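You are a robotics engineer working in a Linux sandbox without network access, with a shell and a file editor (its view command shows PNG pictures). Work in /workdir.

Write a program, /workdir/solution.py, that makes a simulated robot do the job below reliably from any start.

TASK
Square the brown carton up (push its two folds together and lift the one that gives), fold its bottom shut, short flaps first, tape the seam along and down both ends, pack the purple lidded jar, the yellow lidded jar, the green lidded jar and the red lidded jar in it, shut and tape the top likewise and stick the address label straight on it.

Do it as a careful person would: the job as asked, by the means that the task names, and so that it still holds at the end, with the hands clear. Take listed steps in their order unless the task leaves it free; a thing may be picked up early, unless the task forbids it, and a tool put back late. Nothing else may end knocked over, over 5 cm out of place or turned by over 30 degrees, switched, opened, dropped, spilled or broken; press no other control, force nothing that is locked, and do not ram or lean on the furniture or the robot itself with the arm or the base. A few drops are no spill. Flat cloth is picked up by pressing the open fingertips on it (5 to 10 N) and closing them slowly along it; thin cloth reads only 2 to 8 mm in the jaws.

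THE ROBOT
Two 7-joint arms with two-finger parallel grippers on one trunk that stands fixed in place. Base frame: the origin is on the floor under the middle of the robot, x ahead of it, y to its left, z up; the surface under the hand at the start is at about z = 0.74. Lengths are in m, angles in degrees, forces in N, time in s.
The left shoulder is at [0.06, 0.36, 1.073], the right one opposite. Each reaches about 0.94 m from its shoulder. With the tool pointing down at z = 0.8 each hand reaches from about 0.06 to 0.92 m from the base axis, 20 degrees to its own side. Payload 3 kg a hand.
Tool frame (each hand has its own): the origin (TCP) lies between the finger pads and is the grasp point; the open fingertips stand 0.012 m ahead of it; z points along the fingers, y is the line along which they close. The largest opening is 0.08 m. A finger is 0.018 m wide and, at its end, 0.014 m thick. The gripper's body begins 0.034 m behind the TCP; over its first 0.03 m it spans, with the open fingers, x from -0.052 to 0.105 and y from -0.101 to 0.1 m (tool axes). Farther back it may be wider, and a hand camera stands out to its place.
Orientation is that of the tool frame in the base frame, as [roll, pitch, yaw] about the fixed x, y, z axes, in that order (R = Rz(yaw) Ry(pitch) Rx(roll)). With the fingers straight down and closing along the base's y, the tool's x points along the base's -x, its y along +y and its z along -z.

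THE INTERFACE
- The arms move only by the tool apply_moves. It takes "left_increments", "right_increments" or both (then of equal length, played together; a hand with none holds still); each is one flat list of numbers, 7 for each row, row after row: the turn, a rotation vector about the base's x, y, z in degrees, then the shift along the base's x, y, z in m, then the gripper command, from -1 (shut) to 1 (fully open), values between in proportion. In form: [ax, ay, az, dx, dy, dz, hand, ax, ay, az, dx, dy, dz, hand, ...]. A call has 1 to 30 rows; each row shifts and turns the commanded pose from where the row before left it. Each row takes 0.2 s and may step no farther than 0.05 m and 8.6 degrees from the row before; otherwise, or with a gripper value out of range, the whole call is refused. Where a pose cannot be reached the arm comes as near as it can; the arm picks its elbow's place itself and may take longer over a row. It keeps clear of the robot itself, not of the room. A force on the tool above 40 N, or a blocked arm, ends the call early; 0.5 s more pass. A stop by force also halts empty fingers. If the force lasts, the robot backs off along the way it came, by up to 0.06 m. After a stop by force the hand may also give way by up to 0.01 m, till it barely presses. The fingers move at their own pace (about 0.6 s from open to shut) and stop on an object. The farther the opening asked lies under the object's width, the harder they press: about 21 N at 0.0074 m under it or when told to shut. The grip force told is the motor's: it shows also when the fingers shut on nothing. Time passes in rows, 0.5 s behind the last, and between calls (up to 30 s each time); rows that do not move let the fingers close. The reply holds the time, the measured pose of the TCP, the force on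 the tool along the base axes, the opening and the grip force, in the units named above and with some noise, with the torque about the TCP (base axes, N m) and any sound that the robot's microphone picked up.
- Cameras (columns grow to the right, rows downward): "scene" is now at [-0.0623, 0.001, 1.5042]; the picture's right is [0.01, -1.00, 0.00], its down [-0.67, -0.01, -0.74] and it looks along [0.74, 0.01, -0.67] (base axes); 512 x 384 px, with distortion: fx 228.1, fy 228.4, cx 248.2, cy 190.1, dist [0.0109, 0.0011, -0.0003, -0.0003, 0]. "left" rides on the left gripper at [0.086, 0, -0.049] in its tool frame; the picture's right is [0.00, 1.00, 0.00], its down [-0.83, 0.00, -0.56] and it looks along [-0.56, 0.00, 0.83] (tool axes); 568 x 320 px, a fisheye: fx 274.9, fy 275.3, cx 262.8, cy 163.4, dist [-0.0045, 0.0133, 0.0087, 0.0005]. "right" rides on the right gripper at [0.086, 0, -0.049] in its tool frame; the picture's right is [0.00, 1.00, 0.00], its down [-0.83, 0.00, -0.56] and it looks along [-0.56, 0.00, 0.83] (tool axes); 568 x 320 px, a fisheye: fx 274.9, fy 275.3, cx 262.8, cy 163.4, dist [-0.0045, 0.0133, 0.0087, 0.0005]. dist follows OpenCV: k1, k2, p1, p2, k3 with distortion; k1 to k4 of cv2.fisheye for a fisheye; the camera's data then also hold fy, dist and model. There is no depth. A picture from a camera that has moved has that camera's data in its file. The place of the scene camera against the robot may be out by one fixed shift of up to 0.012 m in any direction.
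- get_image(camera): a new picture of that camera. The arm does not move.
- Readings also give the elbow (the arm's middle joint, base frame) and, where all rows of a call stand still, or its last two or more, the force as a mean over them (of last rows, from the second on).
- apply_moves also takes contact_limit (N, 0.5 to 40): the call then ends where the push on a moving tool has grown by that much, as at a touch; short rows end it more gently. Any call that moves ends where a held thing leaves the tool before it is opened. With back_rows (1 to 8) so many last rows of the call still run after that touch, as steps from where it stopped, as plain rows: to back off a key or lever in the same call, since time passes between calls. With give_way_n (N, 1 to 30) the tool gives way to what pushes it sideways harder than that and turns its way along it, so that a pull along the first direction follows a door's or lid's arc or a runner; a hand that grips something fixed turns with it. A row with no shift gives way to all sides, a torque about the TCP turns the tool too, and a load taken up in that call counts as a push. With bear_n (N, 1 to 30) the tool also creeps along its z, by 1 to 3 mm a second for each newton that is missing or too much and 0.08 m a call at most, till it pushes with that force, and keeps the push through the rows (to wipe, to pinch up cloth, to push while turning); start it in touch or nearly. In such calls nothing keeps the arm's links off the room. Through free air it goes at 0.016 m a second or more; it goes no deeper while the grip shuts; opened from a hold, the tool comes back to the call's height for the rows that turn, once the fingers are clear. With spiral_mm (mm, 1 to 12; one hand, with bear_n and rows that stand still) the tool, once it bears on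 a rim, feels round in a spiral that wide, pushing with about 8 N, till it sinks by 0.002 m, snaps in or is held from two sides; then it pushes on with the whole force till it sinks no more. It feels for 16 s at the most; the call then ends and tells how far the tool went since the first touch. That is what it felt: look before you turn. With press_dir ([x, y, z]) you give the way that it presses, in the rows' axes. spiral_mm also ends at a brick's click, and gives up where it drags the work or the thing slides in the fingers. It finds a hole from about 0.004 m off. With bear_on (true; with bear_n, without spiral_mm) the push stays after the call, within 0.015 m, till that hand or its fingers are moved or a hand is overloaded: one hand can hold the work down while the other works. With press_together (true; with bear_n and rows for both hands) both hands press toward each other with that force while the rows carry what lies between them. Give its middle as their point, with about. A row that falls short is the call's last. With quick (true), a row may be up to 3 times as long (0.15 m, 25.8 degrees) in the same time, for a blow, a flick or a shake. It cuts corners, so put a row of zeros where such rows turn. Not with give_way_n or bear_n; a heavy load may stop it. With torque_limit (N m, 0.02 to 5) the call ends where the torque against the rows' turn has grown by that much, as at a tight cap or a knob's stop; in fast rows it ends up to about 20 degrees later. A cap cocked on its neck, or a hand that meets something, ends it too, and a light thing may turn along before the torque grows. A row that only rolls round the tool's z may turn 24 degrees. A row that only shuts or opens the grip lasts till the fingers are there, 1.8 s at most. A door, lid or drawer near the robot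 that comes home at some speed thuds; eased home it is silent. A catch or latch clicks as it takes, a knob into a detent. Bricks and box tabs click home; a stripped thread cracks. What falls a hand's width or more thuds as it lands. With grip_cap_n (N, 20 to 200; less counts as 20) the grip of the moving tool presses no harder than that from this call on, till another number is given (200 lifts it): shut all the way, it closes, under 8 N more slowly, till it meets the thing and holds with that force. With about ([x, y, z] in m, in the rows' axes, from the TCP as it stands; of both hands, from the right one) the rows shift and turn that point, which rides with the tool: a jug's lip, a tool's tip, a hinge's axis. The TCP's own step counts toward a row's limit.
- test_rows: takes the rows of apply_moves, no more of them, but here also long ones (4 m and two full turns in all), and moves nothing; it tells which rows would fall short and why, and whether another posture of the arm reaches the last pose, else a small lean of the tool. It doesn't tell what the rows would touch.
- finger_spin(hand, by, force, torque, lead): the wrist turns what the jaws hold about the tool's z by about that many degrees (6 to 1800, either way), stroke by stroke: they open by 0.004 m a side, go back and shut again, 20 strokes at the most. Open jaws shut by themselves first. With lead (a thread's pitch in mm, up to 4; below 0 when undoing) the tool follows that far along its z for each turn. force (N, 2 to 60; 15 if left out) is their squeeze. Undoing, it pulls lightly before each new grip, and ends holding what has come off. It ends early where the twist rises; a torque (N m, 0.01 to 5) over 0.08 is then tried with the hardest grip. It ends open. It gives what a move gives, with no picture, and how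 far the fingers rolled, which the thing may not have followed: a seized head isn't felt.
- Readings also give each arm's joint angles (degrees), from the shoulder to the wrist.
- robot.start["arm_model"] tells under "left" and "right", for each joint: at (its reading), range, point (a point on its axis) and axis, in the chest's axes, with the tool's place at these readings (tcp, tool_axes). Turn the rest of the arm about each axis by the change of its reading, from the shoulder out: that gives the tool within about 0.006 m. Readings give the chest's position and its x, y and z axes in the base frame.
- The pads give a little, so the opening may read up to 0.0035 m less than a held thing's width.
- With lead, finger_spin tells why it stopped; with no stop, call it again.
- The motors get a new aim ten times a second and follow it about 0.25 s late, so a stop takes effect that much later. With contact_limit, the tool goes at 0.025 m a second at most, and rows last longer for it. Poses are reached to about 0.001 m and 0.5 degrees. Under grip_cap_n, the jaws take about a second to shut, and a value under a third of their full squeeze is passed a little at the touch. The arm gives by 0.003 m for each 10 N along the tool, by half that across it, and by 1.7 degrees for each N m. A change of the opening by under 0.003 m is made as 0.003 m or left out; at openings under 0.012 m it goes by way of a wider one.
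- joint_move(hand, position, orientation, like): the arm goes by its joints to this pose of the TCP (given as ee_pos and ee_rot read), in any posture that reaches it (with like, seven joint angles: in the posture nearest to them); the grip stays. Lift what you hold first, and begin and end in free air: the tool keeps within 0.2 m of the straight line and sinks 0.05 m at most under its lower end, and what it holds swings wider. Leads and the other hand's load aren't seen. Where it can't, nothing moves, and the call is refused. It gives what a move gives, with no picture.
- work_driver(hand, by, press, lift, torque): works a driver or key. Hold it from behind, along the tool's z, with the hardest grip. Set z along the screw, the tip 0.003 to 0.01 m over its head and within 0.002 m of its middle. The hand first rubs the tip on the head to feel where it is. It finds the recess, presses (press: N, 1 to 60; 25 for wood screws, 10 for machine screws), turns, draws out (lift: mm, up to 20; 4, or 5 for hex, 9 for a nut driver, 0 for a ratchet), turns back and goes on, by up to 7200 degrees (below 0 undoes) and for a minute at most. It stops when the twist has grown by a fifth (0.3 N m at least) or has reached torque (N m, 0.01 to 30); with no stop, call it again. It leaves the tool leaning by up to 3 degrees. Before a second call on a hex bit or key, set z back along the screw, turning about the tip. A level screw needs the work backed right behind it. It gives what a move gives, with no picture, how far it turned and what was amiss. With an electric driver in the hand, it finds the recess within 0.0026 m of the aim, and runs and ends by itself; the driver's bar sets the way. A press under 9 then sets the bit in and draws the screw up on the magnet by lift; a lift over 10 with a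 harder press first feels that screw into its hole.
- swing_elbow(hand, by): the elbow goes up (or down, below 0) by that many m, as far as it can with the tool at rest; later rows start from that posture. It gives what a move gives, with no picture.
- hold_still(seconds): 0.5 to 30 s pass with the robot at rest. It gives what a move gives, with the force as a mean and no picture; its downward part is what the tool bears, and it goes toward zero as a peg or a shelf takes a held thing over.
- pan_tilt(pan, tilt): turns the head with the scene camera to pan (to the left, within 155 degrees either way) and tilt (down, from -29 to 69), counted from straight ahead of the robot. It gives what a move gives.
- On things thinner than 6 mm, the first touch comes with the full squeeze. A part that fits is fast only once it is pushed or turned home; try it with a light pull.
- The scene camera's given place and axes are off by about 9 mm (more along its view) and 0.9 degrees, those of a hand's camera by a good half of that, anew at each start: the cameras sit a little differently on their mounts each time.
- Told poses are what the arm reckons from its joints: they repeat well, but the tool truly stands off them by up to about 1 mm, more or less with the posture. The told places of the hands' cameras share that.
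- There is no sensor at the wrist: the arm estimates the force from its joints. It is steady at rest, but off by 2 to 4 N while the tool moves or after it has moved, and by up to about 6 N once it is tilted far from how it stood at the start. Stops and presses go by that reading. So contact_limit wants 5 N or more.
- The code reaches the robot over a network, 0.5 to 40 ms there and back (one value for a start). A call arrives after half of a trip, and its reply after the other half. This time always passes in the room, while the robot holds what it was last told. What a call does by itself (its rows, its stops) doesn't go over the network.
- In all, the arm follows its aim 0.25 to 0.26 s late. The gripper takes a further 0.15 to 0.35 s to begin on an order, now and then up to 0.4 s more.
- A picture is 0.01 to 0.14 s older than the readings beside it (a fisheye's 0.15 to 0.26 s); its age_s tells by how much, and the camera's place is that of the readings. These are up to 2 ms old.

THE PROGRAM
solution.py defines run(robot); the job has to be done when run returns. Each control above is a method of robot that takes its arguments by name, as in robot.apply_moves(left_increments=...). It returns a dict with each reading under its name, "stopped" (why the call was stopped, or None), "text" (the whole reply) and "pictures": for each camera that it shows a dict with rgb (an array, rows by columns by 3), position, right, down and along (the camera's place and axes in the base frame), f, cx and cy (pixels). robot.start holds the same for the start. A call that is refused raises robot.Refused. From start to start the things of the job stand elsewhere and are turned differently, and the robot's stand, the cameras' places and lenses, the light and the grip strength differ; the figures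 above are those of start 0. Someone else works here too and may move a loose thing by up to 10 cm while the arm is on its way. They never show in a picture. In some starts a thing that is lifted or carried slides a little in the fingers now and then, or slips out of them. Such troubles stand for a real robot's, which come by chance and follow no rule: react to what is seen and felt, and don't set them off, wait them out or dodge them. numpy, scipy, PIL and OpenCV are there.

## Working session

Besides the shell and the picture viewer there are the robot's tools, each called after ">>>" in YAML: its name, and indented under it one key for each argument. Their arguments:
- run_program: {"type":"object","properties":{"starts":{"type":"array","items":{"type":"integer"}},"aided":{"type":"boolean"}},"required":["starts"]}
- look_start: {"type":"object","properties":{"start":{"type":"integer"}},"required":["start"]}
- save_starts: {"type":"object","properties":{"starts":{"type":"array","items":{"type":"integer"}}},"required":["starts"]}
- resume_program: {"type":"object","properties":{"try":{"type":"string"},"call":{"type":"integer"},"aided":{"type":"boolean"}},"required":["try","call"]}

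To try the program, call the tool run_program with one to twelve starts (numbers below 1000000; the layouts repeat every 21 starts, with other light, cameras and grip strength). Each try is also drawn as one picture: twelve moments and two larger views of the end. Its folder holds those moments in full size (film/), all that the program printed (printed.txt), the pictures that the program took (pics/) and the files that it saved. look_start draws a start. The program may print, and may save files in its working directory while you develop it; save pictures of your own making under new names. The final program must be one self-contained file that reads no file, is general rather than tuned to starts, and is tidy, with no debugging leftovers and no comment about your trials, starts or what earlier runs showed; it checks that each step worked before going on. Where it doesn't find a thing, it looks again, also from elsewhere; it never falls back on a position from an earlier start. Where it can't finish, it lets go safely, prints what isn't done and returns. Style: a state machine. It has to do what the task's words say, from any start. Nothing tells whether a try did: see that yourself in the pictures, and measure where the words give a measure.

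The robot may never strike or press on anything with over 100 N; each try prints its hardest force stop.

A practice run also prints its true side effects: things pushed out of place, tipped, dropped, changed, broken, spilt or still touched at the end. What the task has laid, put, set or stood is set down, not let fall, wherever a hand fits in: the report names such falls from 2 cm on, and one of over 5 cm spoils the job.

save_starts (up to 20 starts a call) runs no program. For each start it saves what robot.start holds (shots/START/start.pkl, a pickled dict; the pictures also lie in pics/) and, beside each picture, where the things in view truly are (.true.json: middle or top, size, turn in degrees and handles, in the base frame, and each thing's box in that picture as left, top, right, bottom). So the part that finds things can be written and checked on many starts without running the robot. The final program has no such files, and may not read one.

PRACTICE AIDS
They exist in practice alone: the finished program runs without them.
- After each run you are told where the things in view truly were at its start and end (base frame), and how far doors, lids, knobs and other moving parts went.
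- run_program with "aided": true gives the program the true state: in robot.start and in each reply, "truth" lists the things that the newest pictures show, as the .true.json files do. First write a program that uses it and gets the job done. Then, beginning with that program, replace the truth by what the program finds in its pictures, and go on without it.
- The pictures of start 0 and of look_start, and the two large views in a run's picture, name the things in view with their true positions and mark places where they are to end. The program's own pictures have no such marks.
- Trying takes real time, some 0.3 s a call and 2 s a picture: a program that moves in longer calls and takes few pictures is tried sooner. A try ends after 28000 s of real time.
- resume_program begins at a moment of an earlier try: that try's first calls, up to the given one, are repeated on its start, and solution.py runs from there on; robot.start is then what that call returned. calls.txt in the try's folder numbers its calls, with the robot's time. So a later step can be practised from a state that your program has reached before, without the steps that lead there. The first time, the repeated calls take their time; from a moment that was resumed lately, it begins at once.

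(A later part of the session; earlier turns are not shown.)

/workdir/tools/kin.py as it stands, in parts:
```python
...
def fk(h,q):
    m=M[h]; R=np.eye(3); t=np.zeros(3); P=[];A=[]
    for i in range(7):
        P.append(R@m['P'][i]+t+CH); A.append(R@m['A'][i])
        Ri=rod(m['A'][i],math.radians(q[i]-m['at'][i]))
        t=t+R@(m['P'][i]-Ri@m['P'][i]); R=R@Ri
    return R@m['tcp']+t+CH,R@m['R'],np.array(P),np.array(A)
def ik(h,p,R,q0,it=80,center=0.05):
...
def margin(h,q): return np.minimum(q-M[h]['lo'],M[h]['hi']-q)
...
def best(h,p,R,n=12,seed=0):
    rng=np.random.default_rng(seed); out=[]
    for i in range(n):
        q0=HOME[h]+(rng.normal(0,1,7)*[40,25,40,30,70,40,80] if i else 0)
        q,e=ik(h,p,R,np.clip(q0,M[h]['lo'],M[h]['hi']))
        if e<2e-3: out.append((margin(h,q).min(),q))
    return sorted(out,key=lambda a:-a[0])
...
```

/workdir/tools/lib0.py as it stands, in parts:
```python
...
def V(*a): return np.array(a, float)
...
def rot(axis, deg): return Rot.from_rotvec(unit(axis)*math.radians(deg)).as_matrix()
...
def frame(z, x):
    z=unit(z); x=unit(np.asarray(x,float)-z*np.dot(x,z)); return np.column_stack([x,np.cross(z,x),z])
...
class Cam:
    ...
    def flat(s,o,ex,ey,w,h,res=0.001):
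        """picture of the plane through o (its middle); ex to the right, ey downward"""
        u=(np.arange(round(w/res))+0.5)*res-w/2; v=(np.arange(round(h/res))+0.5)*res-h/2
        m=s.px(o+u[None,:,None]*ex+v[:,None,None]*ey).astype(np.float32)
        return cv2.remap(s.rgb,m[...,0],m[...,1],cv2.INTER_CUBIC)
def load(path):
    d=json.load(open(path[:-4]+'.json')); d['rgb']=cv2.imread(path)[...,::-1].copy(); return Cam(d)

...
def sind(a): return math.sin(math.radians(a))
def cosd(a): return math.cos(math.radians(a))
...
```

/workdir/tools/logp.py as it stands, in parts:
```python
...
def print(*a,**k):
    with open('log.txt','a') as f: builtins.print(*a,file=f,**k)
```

```bash
cd /workdir; for f in 7 11 12 17 18 19 20 21; do echo "=== e$f"; cat exp/e$f.py; done
```

```text
=== e7
def run(robot):
    b=Bot(robot)
    x,c=0.615,0.0
    b.go(right=(V(0.75,-0.04,0.85),DOWN),left=(V(0.55,0.3,0.95),DOWN,-1))
    b.go(right=(V(0.75,-0.04,0.775),DOWN)); b.go(right=(V(0.75,-0.04,0.76),DOWN),step=0.005)
    b.go(right=(V(x,-0.06,0.76),DOWN),step=0.02)
    b.go(right=[(V(x,-0.06,0.80),DOWN),(V(x,c-0.262,0.79),DOWN,-1)],left=[(None,),(V(x,c+0.12,0.79),DOWN)])
    D=tr(b,'left','right'); x,c,_=D['brown carton']['centre']
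    b.go(right=(V(x,c-0.258,0.762),),left=(V(x,c+0.118,0.762),),step=0.02)
    b.go(right=(V(x,c-0.258,0.7525),),left=(V(x,c+0.118,0.7515),),step=0.004); ff(b,'down')
    def rpos(th,sq):
        a=math.radians(th); return V(x,c-0.109-0.14*math.cos(a)+sq,0.7525+0.14*(math.sin(a)-0.035)),DOWN
    def lpose(t,sq):
        R=rot(X,-t)@DOWN
        return V(x,c+0.1237-sq,0.7398)-R@V(0,0.014,0.012),R
    for th,t,sq in ((2,0,0.0),(2,0,0.009),(5,0,0.009),(10,0,0.009),(15,0,0.009),(20,0,0.008),(25,7,0.006),(30,12,0.005),(36,16,0.005),(42,19,0.005),(48,21,0.005),(55,24,0.005)):
        b.go(left=lpose(t,sq),right=rpos(th,sq),step=0.005,turn=2); ff(b,th); tr(b,'right')
    b.go(right=[rpos(th,0.0) for th in (50,40,30,22)],step=0.01)
    b.go(left=(b.cmd['left'][0]+V(0,0.02,0.01),),right=(b.cmd['right'][0]+V(0,-0.03,0),)); ff(b)
    b.go(left=(V(0.55,0.14,0.9),DOWN))
    D=tr(b,'left','right'); x,c,_=D['brown carton']['centre']
    RP=frame(X,-Y); p=V(x-0.0505-0.07+0.015,c-0.03,0.742)
    b.go(left=[(V(0.45,0.05,0.88),frame(X-Z,-Y),-0.5),(p-0.06*X,RP)]); b.show(); tr(b,'left','scene')
    b.go(left=(p,RP),step=0.015); b.go(left=[(None,None,-1)]*3); b.show('pinch'); tr(b,'left','right')
    def rp2(th):
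        a=math.radians(th); h=0.14*math.sin(a); z=h-0.02
        y=-0.14*math.cos(a) if th<90 else -z/math.tan(a)
        return V(x,c-0.095-0.014-0.003+y,0.742+max(0.0,z)+0.012),DOWN
    for th in (25,40,60,80,95,110,120):
        b.go(right=rp2(th),step=0.012); ff(b,th); tr(b,'right')
    b.go(right=[rp2(100),rp2(80)],step=0.015); b.go(right=(b.cmd['right'][0]+V(0,-0.03,0.06),)); tr(b,'right','scene'); b.show()
=== e11
def run(robot):
    b=Bot(robot); b.grip={'left':-1,'right':-1}
    x,c=0.617,-0.001
    RP=frame(X,Y); p=V(x-0.0505-0.07+0.015,c-0.015,0.742)
    b.go(left=(V(0.45,0.1,0.92),DOWN,-0.6))
    jm(b,'left',p+V(-0.06,0,0.03),RP,[65,54,-7,116,-118,80,84]); qq(b,'left')
    b.go(left=(p-0.04*X,RP))
    b.go(left=(p,RP),step=0.015); b.go(left=[(None,None,-1)]*3); qq(b,'left','pinch')
    def rp2(th):
        a=math.radians(th); h=0.14*math.sin(a); z=h-0.025
        if th<90: return V(x-0.02,c-0.112-0.14*math.cos(a),0.754+max(0.0,z)),DOWN
        return V(x-0.02,c-0.110-0.11*math.cos(a),0.754+0.11*math.sin(a)+0.003*(th-90)/60),DOWN
    b.go(right=[rp2(t) for t in (20,30,42,55,70,85,100,112,125,132)],step=0.015); tr(b,'right',tag='132'); b.take(robot.hold_still(seconds=20)); ff(b)
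    b.go(right=[rp2(t) for t in (120,100,80,70)]+[(V(0.6,-0.3,1.0),DOWN)],step=0.03); tr(b,'right',tag='rest')
    p0,R0=b.cmd['left']
    b.go(left=[(p0+V(0.06*math.sin(a),0,0.04+0.226*math.sin(a)),rot(Y,math.degrees(a))@R0) for a in np.radians([0,15,30,45,60,75,90])]); qq(b,'left')
    d=40; u=rot(Z,-d)@X; v=np.cross(Z,u); C=V(0.66,-0.03,0)
    R=rot(Z,90-d)@rot(Y,90)@R0
    b.go(left=(C-0.072*v-0.015*(R[:,0])+V(0,0,0.985),R)); qq(b,'left')
    b.go(left=(V(*b.cmd['left'][0][:2],0.9705),),step=0.005); qq(b,'left')
    b.go(left=[(None,None,-0.3)]*3); b.go(left=(b.cmd['left'][0]+0.08*Z,)); tr(b,'left','right','scene')
    b.take(robot.hold_still(seconds=20)); tr(b,'left')
=== e12
def run(robot):
    b=Bot(robot)
    D=tr(b,'left','right','scene'); H=hinges(D)
    def both(l,r,phis,rad,side,lean,off=0,**kw):
        b.go(left=[fpose(*H[l],p,rad,side,lean,off)+(-1,) for p in phis],right=[fpose(*H[r],p,rad,side,lean,off)+(-1,) for p in phis],**kw)
    def up(h,dz): return (b.cmd[h][0]+dz*Z,)
    pl=fpose(*H['back'],0,0.055,-1,20,0.005); pr=fpose(*H['front'],0,0.055,-1,20,0.005)
    b.go(left=[(V(0.68,0.1,1.08),DOWN,-1),(pl[0]+0.06*Z,pl[1])],right=[(V(0.58,-0.25,1.08),DOWN,-1),(pr[0]+0.06*Z,pr[1])]); qq(b,'left'); qq(b,'right')
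    both('back','front',[0],0.055,-1,20,0.005,step=0.02); qq(b,'left'); qq(b,'right'); tr(b,'left','scene')
    for ph,lean in ((-20,15),(-45,5),(-70,0),(-90,0)):
        both('back','front',[ph+10,ph],0.052,-1,lean,step=0.015); ff(b,ph); tr(b,'left')
    both('back','front',[-70,-45],0.052,-1,0,step=0.02); b.go(left=up('left',0.07),right=up('right',0.07)); tr(b,'left',tag='rest')
    both('back','front',[-45,-70,-90],0.052,-1,0,step=0.02); b.take(robot.hold_still(seconds=8))
    both('back','front',[-70,-45],0.052,-1,0,step=0.02); b.go(left=up('left',0.09),right=up('right',0.09)); tr(b,'left','right','scene',tag='rest')
=== e17
def sq(D):
    H=hinges(D); C=sum(h[0] for h in H.values())/4; of=H['front'][1]; ol=np.cross(of,Z); ol*=np.sign(ol@H['left'][1])
    return {'front':(V(*(C+0.0718*of)[:2],0.9115),of),'back':(V(*(C-0.0718*of)[:2],0.9115),-of),'left':(V(*(C+0.0968*ol)[:2],0.908),ol),'right':(V(*(C-0.0968*ol)[:2],0.908),-ol)}
def run(robot):
    b=Bot(robot); b.grip={'left':-1,'right':-1}
    D=tr(b,'left','right','scene'); H=sq(D)
    def both(l,r,phis,rad,side,lean,off=0,g=-1,**kw):
        return b.go(left=[fpose(*H[l],p,rad,side,lean,off)+(g,) for p in phis],right=[fpose(*H[r],p,rad,side,lean,off)+(g,) for p in phis],**kw)
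    def up(h,dz): return (b.cmd[h][0]+dz*Z,)
    pl=fpose(*H['left'],0,0.057,1,15,0.012); pr=fpose(*H['right'],0,0.057,1,15,0.012)
    b.go(left=[(V(0.66,0.14,1.04),rot(Z,-90)@DOWN,0.5),(pl[0]+0.06*Z,pl[1])],right=[(V(0.66,-0.22,1.04),rot(Z,90)@DOWN,0.5),(pr[0]+0.06*Z,pr[1])])
    both('left','right',[0],0.057,1,15,0.012,0.5,step=0.02)
    for phs,r in (([10,20,33],0.052),([45,58,70],0.05),([82],0.048),([92],0.046),([100],0.045)):
        res=both('left','right',phs,r,1,15,0,0.5,step=0.01); ff(b,phs); tr(b,'left')
        if res['stopped'] or abs(b.force('left')).max()>15: return
    b.take(robot.hold_still(seconds=8))
    both('left','right',[75,50],0.05,1,15,0,0.5,step=0.02); b.go(left=up('left',0.08),right=up('right',0.08)); D=tr(b,'left','right','scene',tag='rest'); H=sq(D)
    Hb,ob=H['back']; Hf,of=H['front']; C=(Hb+Hf)/2
    e=epose(Hb,ob,-66,0.034,8,0.012); R=frame(-Z*cosd(3)-of*sind(3),of); P=C+0.048*of
    b.go(left=[(V(0.66,0.14,1.04),rot(Z,-90)@DOWN,-1),(V(*e[0][:2],1.03),e[1])],right=[(V(0.66,-0.16,1.04),rot(Z,90)@DOWN,1),(P+0.08*Z,R)])
    for h in (0.03,0.012,0.002):
        b.go(right=(P+h*Z,R),step=0.008); ff(b,h); tr(b,'right')
    b.go(left=e,step=0.02)
    b.go(left=catch(Hb,ob),step=0.01); ff(b); tr(b,'right')
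    for ph,r,lean in ((0,0.055,12),(24,0.05,20),(36,0.05,25),(50,0.048,30),(65,0.046,35),(80,0.045,35),(90,0.045,35)):
        res=b.go(left=fpose(Hb,ob,ph,r,1,lean),step=0.008); ff(b,ph); tr(b,'right')
        if res['stopped'] or abs(b.force('left')).max()>22: return
    qq(b,'left')
    e=epose(Hf,of,-66,0.034,8,0.012)
    b.go(right=[(P+0.07*Z+0.02*of,R),(V(*e[0][:2],0.99),e[1],-1)]); D=tr(b,'right','left')
    b.go(right=e,step=0.02)
    b.go(right=catch(Hf,of),step=0.01); ff(b); tr(b,'left')
    for ph,r,lean in ((0,0.055,12),(24,0.05,18),(36,0.05,22),(50,0.048,26),(65,0.046,30),(80,0.045,30),(90,0.045,30)):
        res=b.go(right=fpose(Hf,of,ph,r,1,lean),step=0.008); ff(b,ph); tr(b,'left')
        if res['stopped'] or abs(b.force('right')).max()>22: return
    b.take(robot.hold_still(seconds=10))
    both('back','front',[96],0.045,1,32,step=0.002); ff(b,96); tr(b,'left')
    both('back','front',[102],0.045,1,32,step=0.002); ff(b,102); tr(b,'left')
    both('back','front',[70,50],0.045,1,30,step=0.02); b.go(left=up('left',0.07),right=up('right',0.07)); tr(b,'left','right','scene',tag='rest')
=== e18
def run(robot):
    b=Bot(robot); b.grip={'left':-1,'right':-1}
    C=V(0.659,-0.0375,0.9133); u=rot(Z,-39)@X; v=np.cross(Z,u)
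    RL=frame(-Z*cosd(20)+u*sind(20),-u)
    def hold(h): return C-0.06*u+(0.009+h)*Z-0.003*RL[:,2],RL
    b.grip={'left':0.0,'right':1}; b.cmd['left']=hold(-0.014); b.cmd['left']=b.pose('left')
    p=V(0.7001,-0.45,0.766); R=rot(Z,10)@DOWN
    b.go(right=[(p+V(0,0,0.08),R,0.2)]); b.go(right=(p,R),step=0.015)
    b.go(right=[(None,None,-1)]*4); qq(b,'right','grasp')
    b.go(right=(p+V(0,0,0.25),R),step=0.02)
    W=0.0986+0.0125
    def gp(uu,zz,a): return gunpose(C+uu*u+zz*Z,a,u)
    b.go(right=(V(0.65,-0.32,1.12),gp(0,0,20)[1])); qq(b,'right')
    b.go(right=[gp(W+0.03,0.03,20),gp(W+0.02,-0.055,20)],step=0.03); qq(b,'right'); D=tr(b,'left','scene'); print(D.get('red tape gun'))
    for d in (0.005,0,-0.004,-0.008,-0.012):
        r=b.go(right=gp(W+d,-0.055,20),step=0.003); qq(b,'right',d); snd(r)
    tr(b,'left','scene')
    for z in (-0.04,-0.02,-0.004):
        r=b.go(right=gp(W-0.012,z,20),step=0.005); qq(b,'right',z); snd(r)
    tr(b,'left','scene')
    for th in (30,60,90):
        pr=0.012-0.006*th/90
        r=b.go(right=gp(0.0986+(0.0125-pr)*cosd(th),(0.0125-pr)*sind(th),20-15*th/90),step=0.005); qq(b,'right',th); snd(r)
    for uu in (0.08,0.05,0.02):
        r=b.go(right=gp(uu,0.0065,5),step=0.008); qq(b,'right',uu); snd(r); tr(b,'left')
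    D=tr(b,'left','scene'); print(list(D)); print(r['text'])
=== e19
def run(robot):
    b=Bot(robot); b.grip={'left':0,'right':-1}
    C=V(0.659,-0.0375,0.9133); u=rot(Z,-39)@X; v=np.cross(Z,u)
    def see(eye,tg,dn,tag):
        b.go(left=look_from(eye,tg,dn)); b.go(left=[(None,)]); qq(b,'left'); qq(b,'right'); tr(b,'left',tag=tag)
    b.go(left=(b.cmd['left'][0]+0.1*Z-0.05*u,))
    b.go(left=(V(0.65,0.15,1.08),DOWN))
    see(C+0.02*u+0.2*v+0.08*Z,C+0.08*u+0.05*Z,Z,'side')
    see(C+0.16*u+0.2*v+0.03*Z,C+0.1*u,Z,'far')
    r=b.go(right=(b.cmd['right'][0]+0.04*u+0.04*Z,),step=0.01); snd(r)
    see(C+0.16*u+0.2*v+0.03*Z,C+0.1*u,Z,'far')
=== e20
def run(robot):
    b=Bot(robot); b.grip={'left':0.0,'right':1}
    C=V(0.6595,-0.037,0.9133); u=rot(Z,-39)@X; v=np.cross(Z,u)
    p=V(0.7001,-0.45,0.766); R=rot(Z,10)@rot(Y,-TAU)@DOWN
    b.go(right=[(p+V(0,0,0.08),R,0.2)]); b.go(right=(p,R),step=0.015); qq(b,'right','pre')
    b.go(right=[(None,None,-1)]*4); qq(b,'right','grasp')
    b.go(right=(p+V(0,0,0.25),R),step=0.02)
    W=0.0986+0.0125
    def gp(uu,zz,a): return gunpose(C+uu*u+zz*Z,a,u)
    b.go(right=(V(0.65,-0.32,1.12),gp(0,0,30)[1])); qq(b,'right')
    A=45
    b.go(right=[gp(W+0.03,0.03,A),gp(W+0.012,-0.05,A)],step=0.03); qq(b,'right'); D=tr(b,'left','scene'); print(D.get('red tape gun'))
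    for d in (0.005,0,-0.004,-0.008):
        r=b.go(right=gp(W+d,-0.05,A),step=0.003); gq(b,u,d); snd(r)
    for z in (-0.04,-0.02,-0.004):
        r=b.go(right=gp(W-0.008,z,A),step=0.005); gq(b,u,z); snd(r)
    for uu,z,a in ((W-0.009,0.006,42),(W-0.012,0.014,38),(0.088,0.014,30),(0.088,0.010,25),(0.088,0.007,25),(0.07,0.007,25),(0.05,0.007,25),(0.02,0.007,25)):
        r=b.go(right=gp(uu,z,a),step=0.005); gq(b,u,(uu,z)); snd(r)
    D=tr(b,'left','scene'); print(D.get('red tape gun'))
    for uu,z,a in ((0.02,0.02,25),(0.02,0.04,25),(0.04,0.06,25)):
        r=b.go(right=gp(uu,z,a),step=0.005); gq(b,u,(uu,z)); snd(r); tr(b,'left')
    b.go(left=(b.cmd['left'][0]+0.05*Z,),step=0.01); tr(b,'left')
    b.go(left=(b.cmd['left'][0]+0.05*Z-0.04*u,)); tr(b,'left','scene')
=== e21
def run(robot):
    b=Bot(robot); b.grip={'left':0.0,'right':-1}
    C=V(0.6595,-0.037,0.9133); u=rot(Z,-39)@X; v=np.cross(Z,u)
    W=0.0986+0.0125
    def gp(uu,zz,a): return gunpose(C+uu*u+zz*Z,a,u)
    b.go(right=gp(0.02,0.008,25)); gq(b,u)
    RL=frame(-Z*cosd(40)-v*sind(40),v)
    def hold(h): return C+0.055*v+0.02*u+h*Z-RL@V(0.009,0,0.012),RL
    b.go(left=[(b.cmd['left'][0]+0.05*Z,),(C-0.08*u+0.12*v+0.1*Z,rot(Z,-45)@b.cmd['left'][1]),(hold(0.05)[0]+0.04*v,RL),hold(0.01)]); qq(b,'left')
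    b.go(left=hold(-0.012),step=0.005); qq(b,'left'); tr(b,'left')
    for uu,z,a in ((-0.02,0.008,12),(-0.06,0.008,-3),(-0.094,0.008,-18),(-0.104,0.007,-35),(-0.109,0.002,-50),(-W+0.004,-0.006,-60),(-W+0.004,-0.02,-60),(-W+0.004,-0.045,-60),(-W+0.004,-0.065,-60)):
        r=b.go(right=gp(uu,z,a),step=0.006,turn=3); gq(b,u,(uu,z)); snd(r)
    qq(b,'right'); tr(b,'left','scene')
    for a,d in ((-50,0.004),(-43,0.004),(-38,0.002),(-33,0),(-28,-0.002),(-23,-0.004),(-18,-0.006)):
        r=b.go(right=gp(-W+d,-0.065,a),step=0.006,turn=3); gq(b,u,(a,d)); snd(r)
    tr(b,'left','scene')
    for d in (0.02,0.04,0.07):
        r=b.go(right=gp(-W-d,-0.065,-18),step=0.006,turn=3); gq(b,u,d); snd(r)
    tr(b,'left','scene')
    b.go(left=(b.cmd['left'][0]+0.08*Z+0.03*v,)); tr(b,'left','scene')
```

View /workdir/start0/pics/000_scene.png

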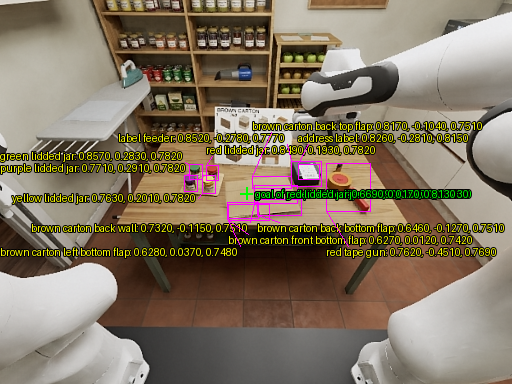

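```bash
cd /workdir; cat shots/0/pics/000_scene.true.json | python3 -c "
import json,sys
d=json.load(sys.stdin)
for t in d['things']: print(t)
"; ls shots/0/pics; cat exp/e6.py; cat exp/e5.py
```

```text
{'name': 'brown carton', 'centre': [0.713, 0.023, 0.742], 'size': [0.19, 0.101, 0.004], 'yaw': -82.0, 'tilt': 0, 'foot_top_z': [0.74, 0.743]}
{'name': 'purple lidded jar', 'centre': [0.771, 0.291, 0.782], 'size': [0.052, 0.052, 0.064], 'yaw': -103.0, 'tilt': 0, 'foot_top_z': [0.75, 0.814], 'box': [184, 175, 197, 191]}
{'name': 'brown carton inside', 'top': [0.669, 0.017, 0.813], 'size': [0.178, 0.128], 'yaw': -82.0}
{'name': 'yellow lidded jar', 'centre': [0.763, 0.201, 0.782], 'size': [0.052, 0.052, 0.064], 'yaw': -85.0, 'tilt': 0, 'foot_top_z': [0.75, 0.814], 'box': [202, 175, 215, 193]}
{'name': 'green lidded jar', 'centre': [0.857, 0.283, 0.782], 'size': [0.052, 0.052, 0.064], 'yaw': -90.0, 'tilt': 0, 'foot_top_z': [0.75, 0.814], 'box': [189, 164, 202, 179]}
{'name': 'red lidded jar', 'centre': [0.849, 0.193, 0.782], 'size': [0.052, 0.052, 0.064], 'yaw': -107.0, 'tilt': 0, 'foot_top_z': [0.75, 0.814], 'box': [206, 165, 218, 180]}
{'name': 'address label', 'centre': [0.826, -0.281, 0.815], 'size': [0.076, 0.114, 0.0], 'yaw': -85.0, 'tilt': 0, 'foot_top_z': [0.814, 0.816], 'box': [298, 164, 319, 179]}
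{'name': 'brown carton back bottom flap', 'centre': [0.646, -0.127, 0.751], 'handles': [[0.623, -0.161, 0.751]], 'moves': 'turns', 'axis': [0.13, -0.99, 0.0], 'pivot': [0.681, -0.122, 0.751], 'now': 0.0, 'shut_open': [90.0, 0.0], 'box': [257, 199, 301, 215]}
{'name': 'brown carton back wall', 'centre': [0.732, -0.115, 0.751], 'moves': 'turns', 'axis': [-0.99, -0.13, 0.0], 'pivot': [0.744, -0.209, 0.749], 'now': 178.0, 'shut_open': [90.0, 0.0], 'box': [254, 185, 297, 203]}
{'name': 'label feeder', 'centre': [0.852, -0.278, 0.777], 'size': [0.12, 0.118, 0.075], 'yaw': -85.0, 'tilt': 0, 'foot_top_z': [0.74, 0.815], 'box': [291, 161, 321, 186]}
{'name': 'brown carton back top flap', 'centre': [0.817, -0.104, 0.751], 'handles': [[0.844, -0.1, 0.751]], 'moves': 'turns', 'axis': [-0.13, 0.99, 0.0], 'pivot': [0.782, -0.109, 0.751], 'now': 0.0, 'shut_open': [90.0, 0.0], 'box': [252, 176, 291, 188]}
{'name': 'brown carton front bottom flap', 'centre': [0.627, 0.012, 0.742], 'handles': [[0.596, 0.039, 0.742]], 'moves': 'turns', 'axis': [-0.13, 0.99, 0.0], 'pivot': [0.663, 0.017, 0.742], 'now': 0.0, 'shut_open': [90.0, 0.0], 'box': [228, 204, 269, 220]}
{'name': 'red tape gun', 'centre': [0.762, -0.451, 0.769], 'size': [0.307, 0.125, 0.058], 'yaw': 14.0, 'tilt': 0, 'foot_top_z': [0.74, 0.798], 'handles': [[0.675, -0.491, 0.769]], 'box': [326, 163, 370, 211]}
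{'name': 'brown carton left bottom flap', 'centre': [0.628, 0.037, 0.748], 'handles': [[0.604, 0.011, 0.749]], 'moves': 'turns', 'axis': [0.13, -0.99, 0.03], 'pivot': [0.663, 0.042, 0.748], 'now': 0.0, 'shut_open': [90.0, 0.0], 'box': [227, 202, 258, 218]}
000_left.json
000_left.png
000_left.true.json
000_right.json
000_right.png
000_right.true.json
000_scene.json
000_scene.png
000_scene.true.json
def fq(b,tag=''):
    l=b.last; print(f"   {tag} r {l['right_ee_pos']} {l['right_ee_rot']} F{l['right_wrist_force']} g{l['right_finger_gap']} {[x for x in l['text'].split(chr(10)) if 'ound' in x or 'hear' in x]}")
def run(robot):
    b=Bot(robot)
    b.go(right=(V(0.6,-0.42,1.0),DOWN),left=(V(0.5,0.45,1.05),DOWN))
    b.pic('right'); g=T(b,'red tape gun')
    G=rot(Z,g['yaw']); p=V(*g['centre'])+G@V(-0.048,-0.017,-0.003); R=G@DOWN
    b.go(right=[(p+V(0,0,0.08),R,0.2)]); b.go(right=(p,R),step=0.015)
    b.go(right=[(None,None,-1)]*4); fq(b,'grasp')
    b.go(right=(p+V(0,0,0.25),R),step=0.02)
    ROL=V(-0.189,-0.033,0)
    def gp(roller,a):
        R=frame(Y,Z*math.cos(math.radians(a))+X*math.sin(math.radians(a))); return roller-R@ROL,R
    y=-0.06; x=0.785
    b.go(right=(V(0.6,-0.2,1.1),gp(Z,-10)[1]))
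    b.go(right=gp(V(x,y,0.80),-10),left=look_from(V(0.66,y+0.17,0.86),V(0.74,y,0.76),Z)); 
    def see(tag):
        b.pic('left'); print(tag,[t for t in b.truth if 'tape' in t['name'] or t['name']=='brown carton'])
    see('air'); fq(b)
    b.go(right=gp(V(x,y,0.772),-10),step=0.01); fq(b)
    f0=b.force('right')[2]
    for z in np.arange(0.768,0.73,-0.003):
        b.go(right=gp(V(x,y,z),-10),step=0.002); fq(b,z)
        if b.force('right')[2]-f0>7: break
    see('pressed')
    for x in (0.775,0.76,0.74,0.71,0.68):
        b.go(right=gp(V(x,y,z),-10),step=0.005); fq(b,x)
    see('dragged')
    for a in (10,25,36):
        b.go(right=[gp(V(x,y,z),aa) for aa in np.linspace(a-10,a,4)],step=0.02); fq(b,a); see(a)
    for dz,a in ((0.01,40),(0.02,47),(0.03,55),(0.05,60)):
        b.go(right=gp(V(x-dz/2,y,z+dz),a),step=0.01); fq(b,dz); see(dz)
    b.pic('scene')
def fq(b,tag=''):
    l=b.last; print(f"   {tag} r {l['right_ee_pos']} {l['right_ee_rot']} F{l['right_wrist_force']} T{l['right_wrist_torque']} g{l['right_finger_gap']} {[x for x in l['text'].split(chr(10)) if 'ound' in x or 'hear' in x]}")
def run(robot):
    b=Bot(robot)
    b.go(right=(V(0.6,-0.42,1.0),DOWN),left=(V(0.5,0.45,1.05),DOWN))
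    b.pic('right'); g=T(b,'red tape gun')
    G=rot(Z,g['yaw']); p=V(*g['centre'])+G@V(-0.048,-0.017,-0.003); R=G@DOWN
    b.go(right=[(p+V(0,0,0.08),R,0.2)]); b.go(right=(p,R),step=0.015)
    b.go(right=[(None,None,-1)]*4); fq(b,'grasp')
    b.go(right=(p+V(0,0,0.25),R),step=0.02); b.pic('right'); print(T(b,'red tape gun')); fq(b,'up')
    ROL=V(-0.189,-0.033,0)
    def gp(roller,a):
        R=frame(Y,Z*math.cos(math.radians(a))+X*math.sin(math.radians(a))); return roller-R@ROL,R
    y=0.18
    b.go(right=(V(0.6,-0.2,1.1),gp(Z,-30)[1]))
    b.go(right=gp(V(0.69,y,0.80),-30),left=look_from(V(0.60,y+0.2,0.83),V(0.66,y,0.78),Z)); 
    def see(tag):
        b.pic('left'); print(tag,[t for t in b.truth if 'tape' in t['name']])
    see('air'); fq(b)
    b.go(right=gp(V(0.69,y,0.762),-30),step=0.01); fq(b)
    f0=b.force('right')[2]
    for z in np.arange(0.758,0.73,-0.003):
        b.go(right=gp(V(0.69,y,z),-30),step=0.002); fq(b,z)
        if b.force('right')[2]-f0>4: break
    see('pressed')
    for x in (0.68,0.665,0.64,0.61):
        b.go(right=gp(V(x,y,z),-30),step=0.005); fq(b,x)
    see('dragged')
    for a in (0,20,35):
        b.go(right=[gp(V(x,y,z),aa) for aa in np.linspace(a-(30 if a==0 else 15),a,6)],step=0.02); fq(b,a); see(a)
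    for dz,a in ((0.01,35),(0.02,45),(0.03,55),(0.05,60)):
        b.go(right=gp(V(x-dz/2,y,z+dz),a),step=0.01); fq(b,dz); see(dz)
    b.pic('scene')
```

```bash
cd /workdir; cat > tmp/k3.py <<'E'
import sys; sys.path.insert(0,'tools')
from kin import *
np.set_printoptions(precision=0,suppress=True,linewidth=200)
C=V(0.65,-0.08,0); d=16; u=rot(Z,-d)@X; v=np.cross(Z,u)
for h,s in(('left',1),('right',-1)):
  for sgn in (1,-1):
    def P(a,p,z):
        o=s*v
        R0=frame(-o*cosd(p)-Z*sind(p),-Z)
        return C+z*Z+o*(0.0736+0.012),rot(v,sgn*a)@R0
    path=[P(0,30,0.83),P(0,30,0.93)]+[P(a,30-58*a/180,0.93) for a in range(15,181,15)]+[P(180,-28,0.825)]
    seen=[]
    for m,q in best(h,*path[0],n=14):
        if any(abs(q-x).max()<25 for x in seen): continue
        seen.append(q); ms=[];qs=[]
        for p,R in path:
            q,e=ik(h,p,R,q,it=40); ms.append(margin(h,q).min() if e<2e-3 else -1); qs.append(q)
        if min(ms)>0: print(h,sgn,'mid cam',np.round(path[7][1][:,0]*10),round(min(ms)),qs[0],qs[7],qs[-1],np.round(fk(h,qs[0])[2][3]*100))
E
python3 tmp/k3.py
cat > tmp/edge.py <<'E'
import sys; sys.path.insert(0,'tools')
from lib0 import *
ims=[]
for s in range(21):
    c=load(f'shots/{s}/pics/000_scene.png')
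    im=c.flat(V(0.68,-0.04,0.74),-Y,-X,1.4,0.5,0.004).copy()
    for x in (0.55,): 
        r=int((0.93-x)/0.004); im[r,::6]=(0,255,0)
    ims.append(im[...,::-1])
while len(ims)%4: ims.append(ims[0]*0)
cv2.imwrite('tmp/a.png',np.vstack([np.hstack(ims[i:i+4]) for i in range(0,len(ims),4)]))
E
python3 tmp/edge.py
```

```text
left 1 mid cam [-10.   3.   0.] 43 [  10.   52.   12.   86.   61.   62. -130.] [  1.  53.  17.  83.  76.  84. -44.] [11. 53. 10. 85. 64. 64. 49.] [ 35.  29. 120.]
left 1 mid cam [-10.   3.   0.] 44 [  30.   53.  -16.   84.   80.   75. -133.] [  7.  52.   8.  83.  82.  89. -44.] [13. 53.  7. 84. 66. 65. 48.] [ 33.  23. 120.]
left 1 mid cam [-10.   3.   0.] 39 [ -12.   60.   40.   88.   35.   49. -119.] [ -6.  55.  26.  83.  70.  80. -43.] [ 9. 53. 12. 85. 62. 63. 49.] [ 37.  37. 117.]
left 1 mid cam [-10.   3.   0.] 11 [ 151.  -83. -114.   89.  -12.   44.  -94.] [ 148.  -82. -111.   87.   24.   57.  -25.] [ 153.  -78. -119.   89.    1.   44.   78.] [ 37.  45. 108.]
right 1 mid cam [-10.   3.   0.] 46 [ -11.   33.   21.  121.   90.   43. -148.] [-33.  35.  36. 123.  93.  67. -65.] [-34.  45.  46. 121.  78.  30.  32.] [ 30. -38. 129.]
right 1 mid cam [-10.   3.   0.] 45 [  28.   33.  -21.  121.  103.   62. -146.] [ -2.  29.   3. 124. 103.  82. -64.] [-18.  36.  28. 120.  88.  41.  30.] [ 28. -27. 129.]
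right 1 mid cam [-10.   3.   0.] 43 [ -47.   56.   61.  123.   58.   15. -137.] [-50.  46.  55. 123.  83.  53. -65.] [-37.  46.  49. 121.  76.  28.  32.] [ 31. -52. 122.]
right 1 mid cam [-10.   3.   0.] 31 [ 127.  -66. -115.  127.   31.    8. -118.] [ 117.  -67. -109.  125.   63.   33.  -58.] [ 129.  -63. -116.  124.   47.   12.   48.] [ 30. -56. 117.]
right 1 mid cam [-10.   3.   0.] 23 [ 121.  -76. -116.  128.  -16.    6.  -82.] [ 117.  -67. -109.  125.   63.   33.  -58.] [ 129.  -63. -116.  124.   47.   12.   48.] [ 29. -59. 111.]
```

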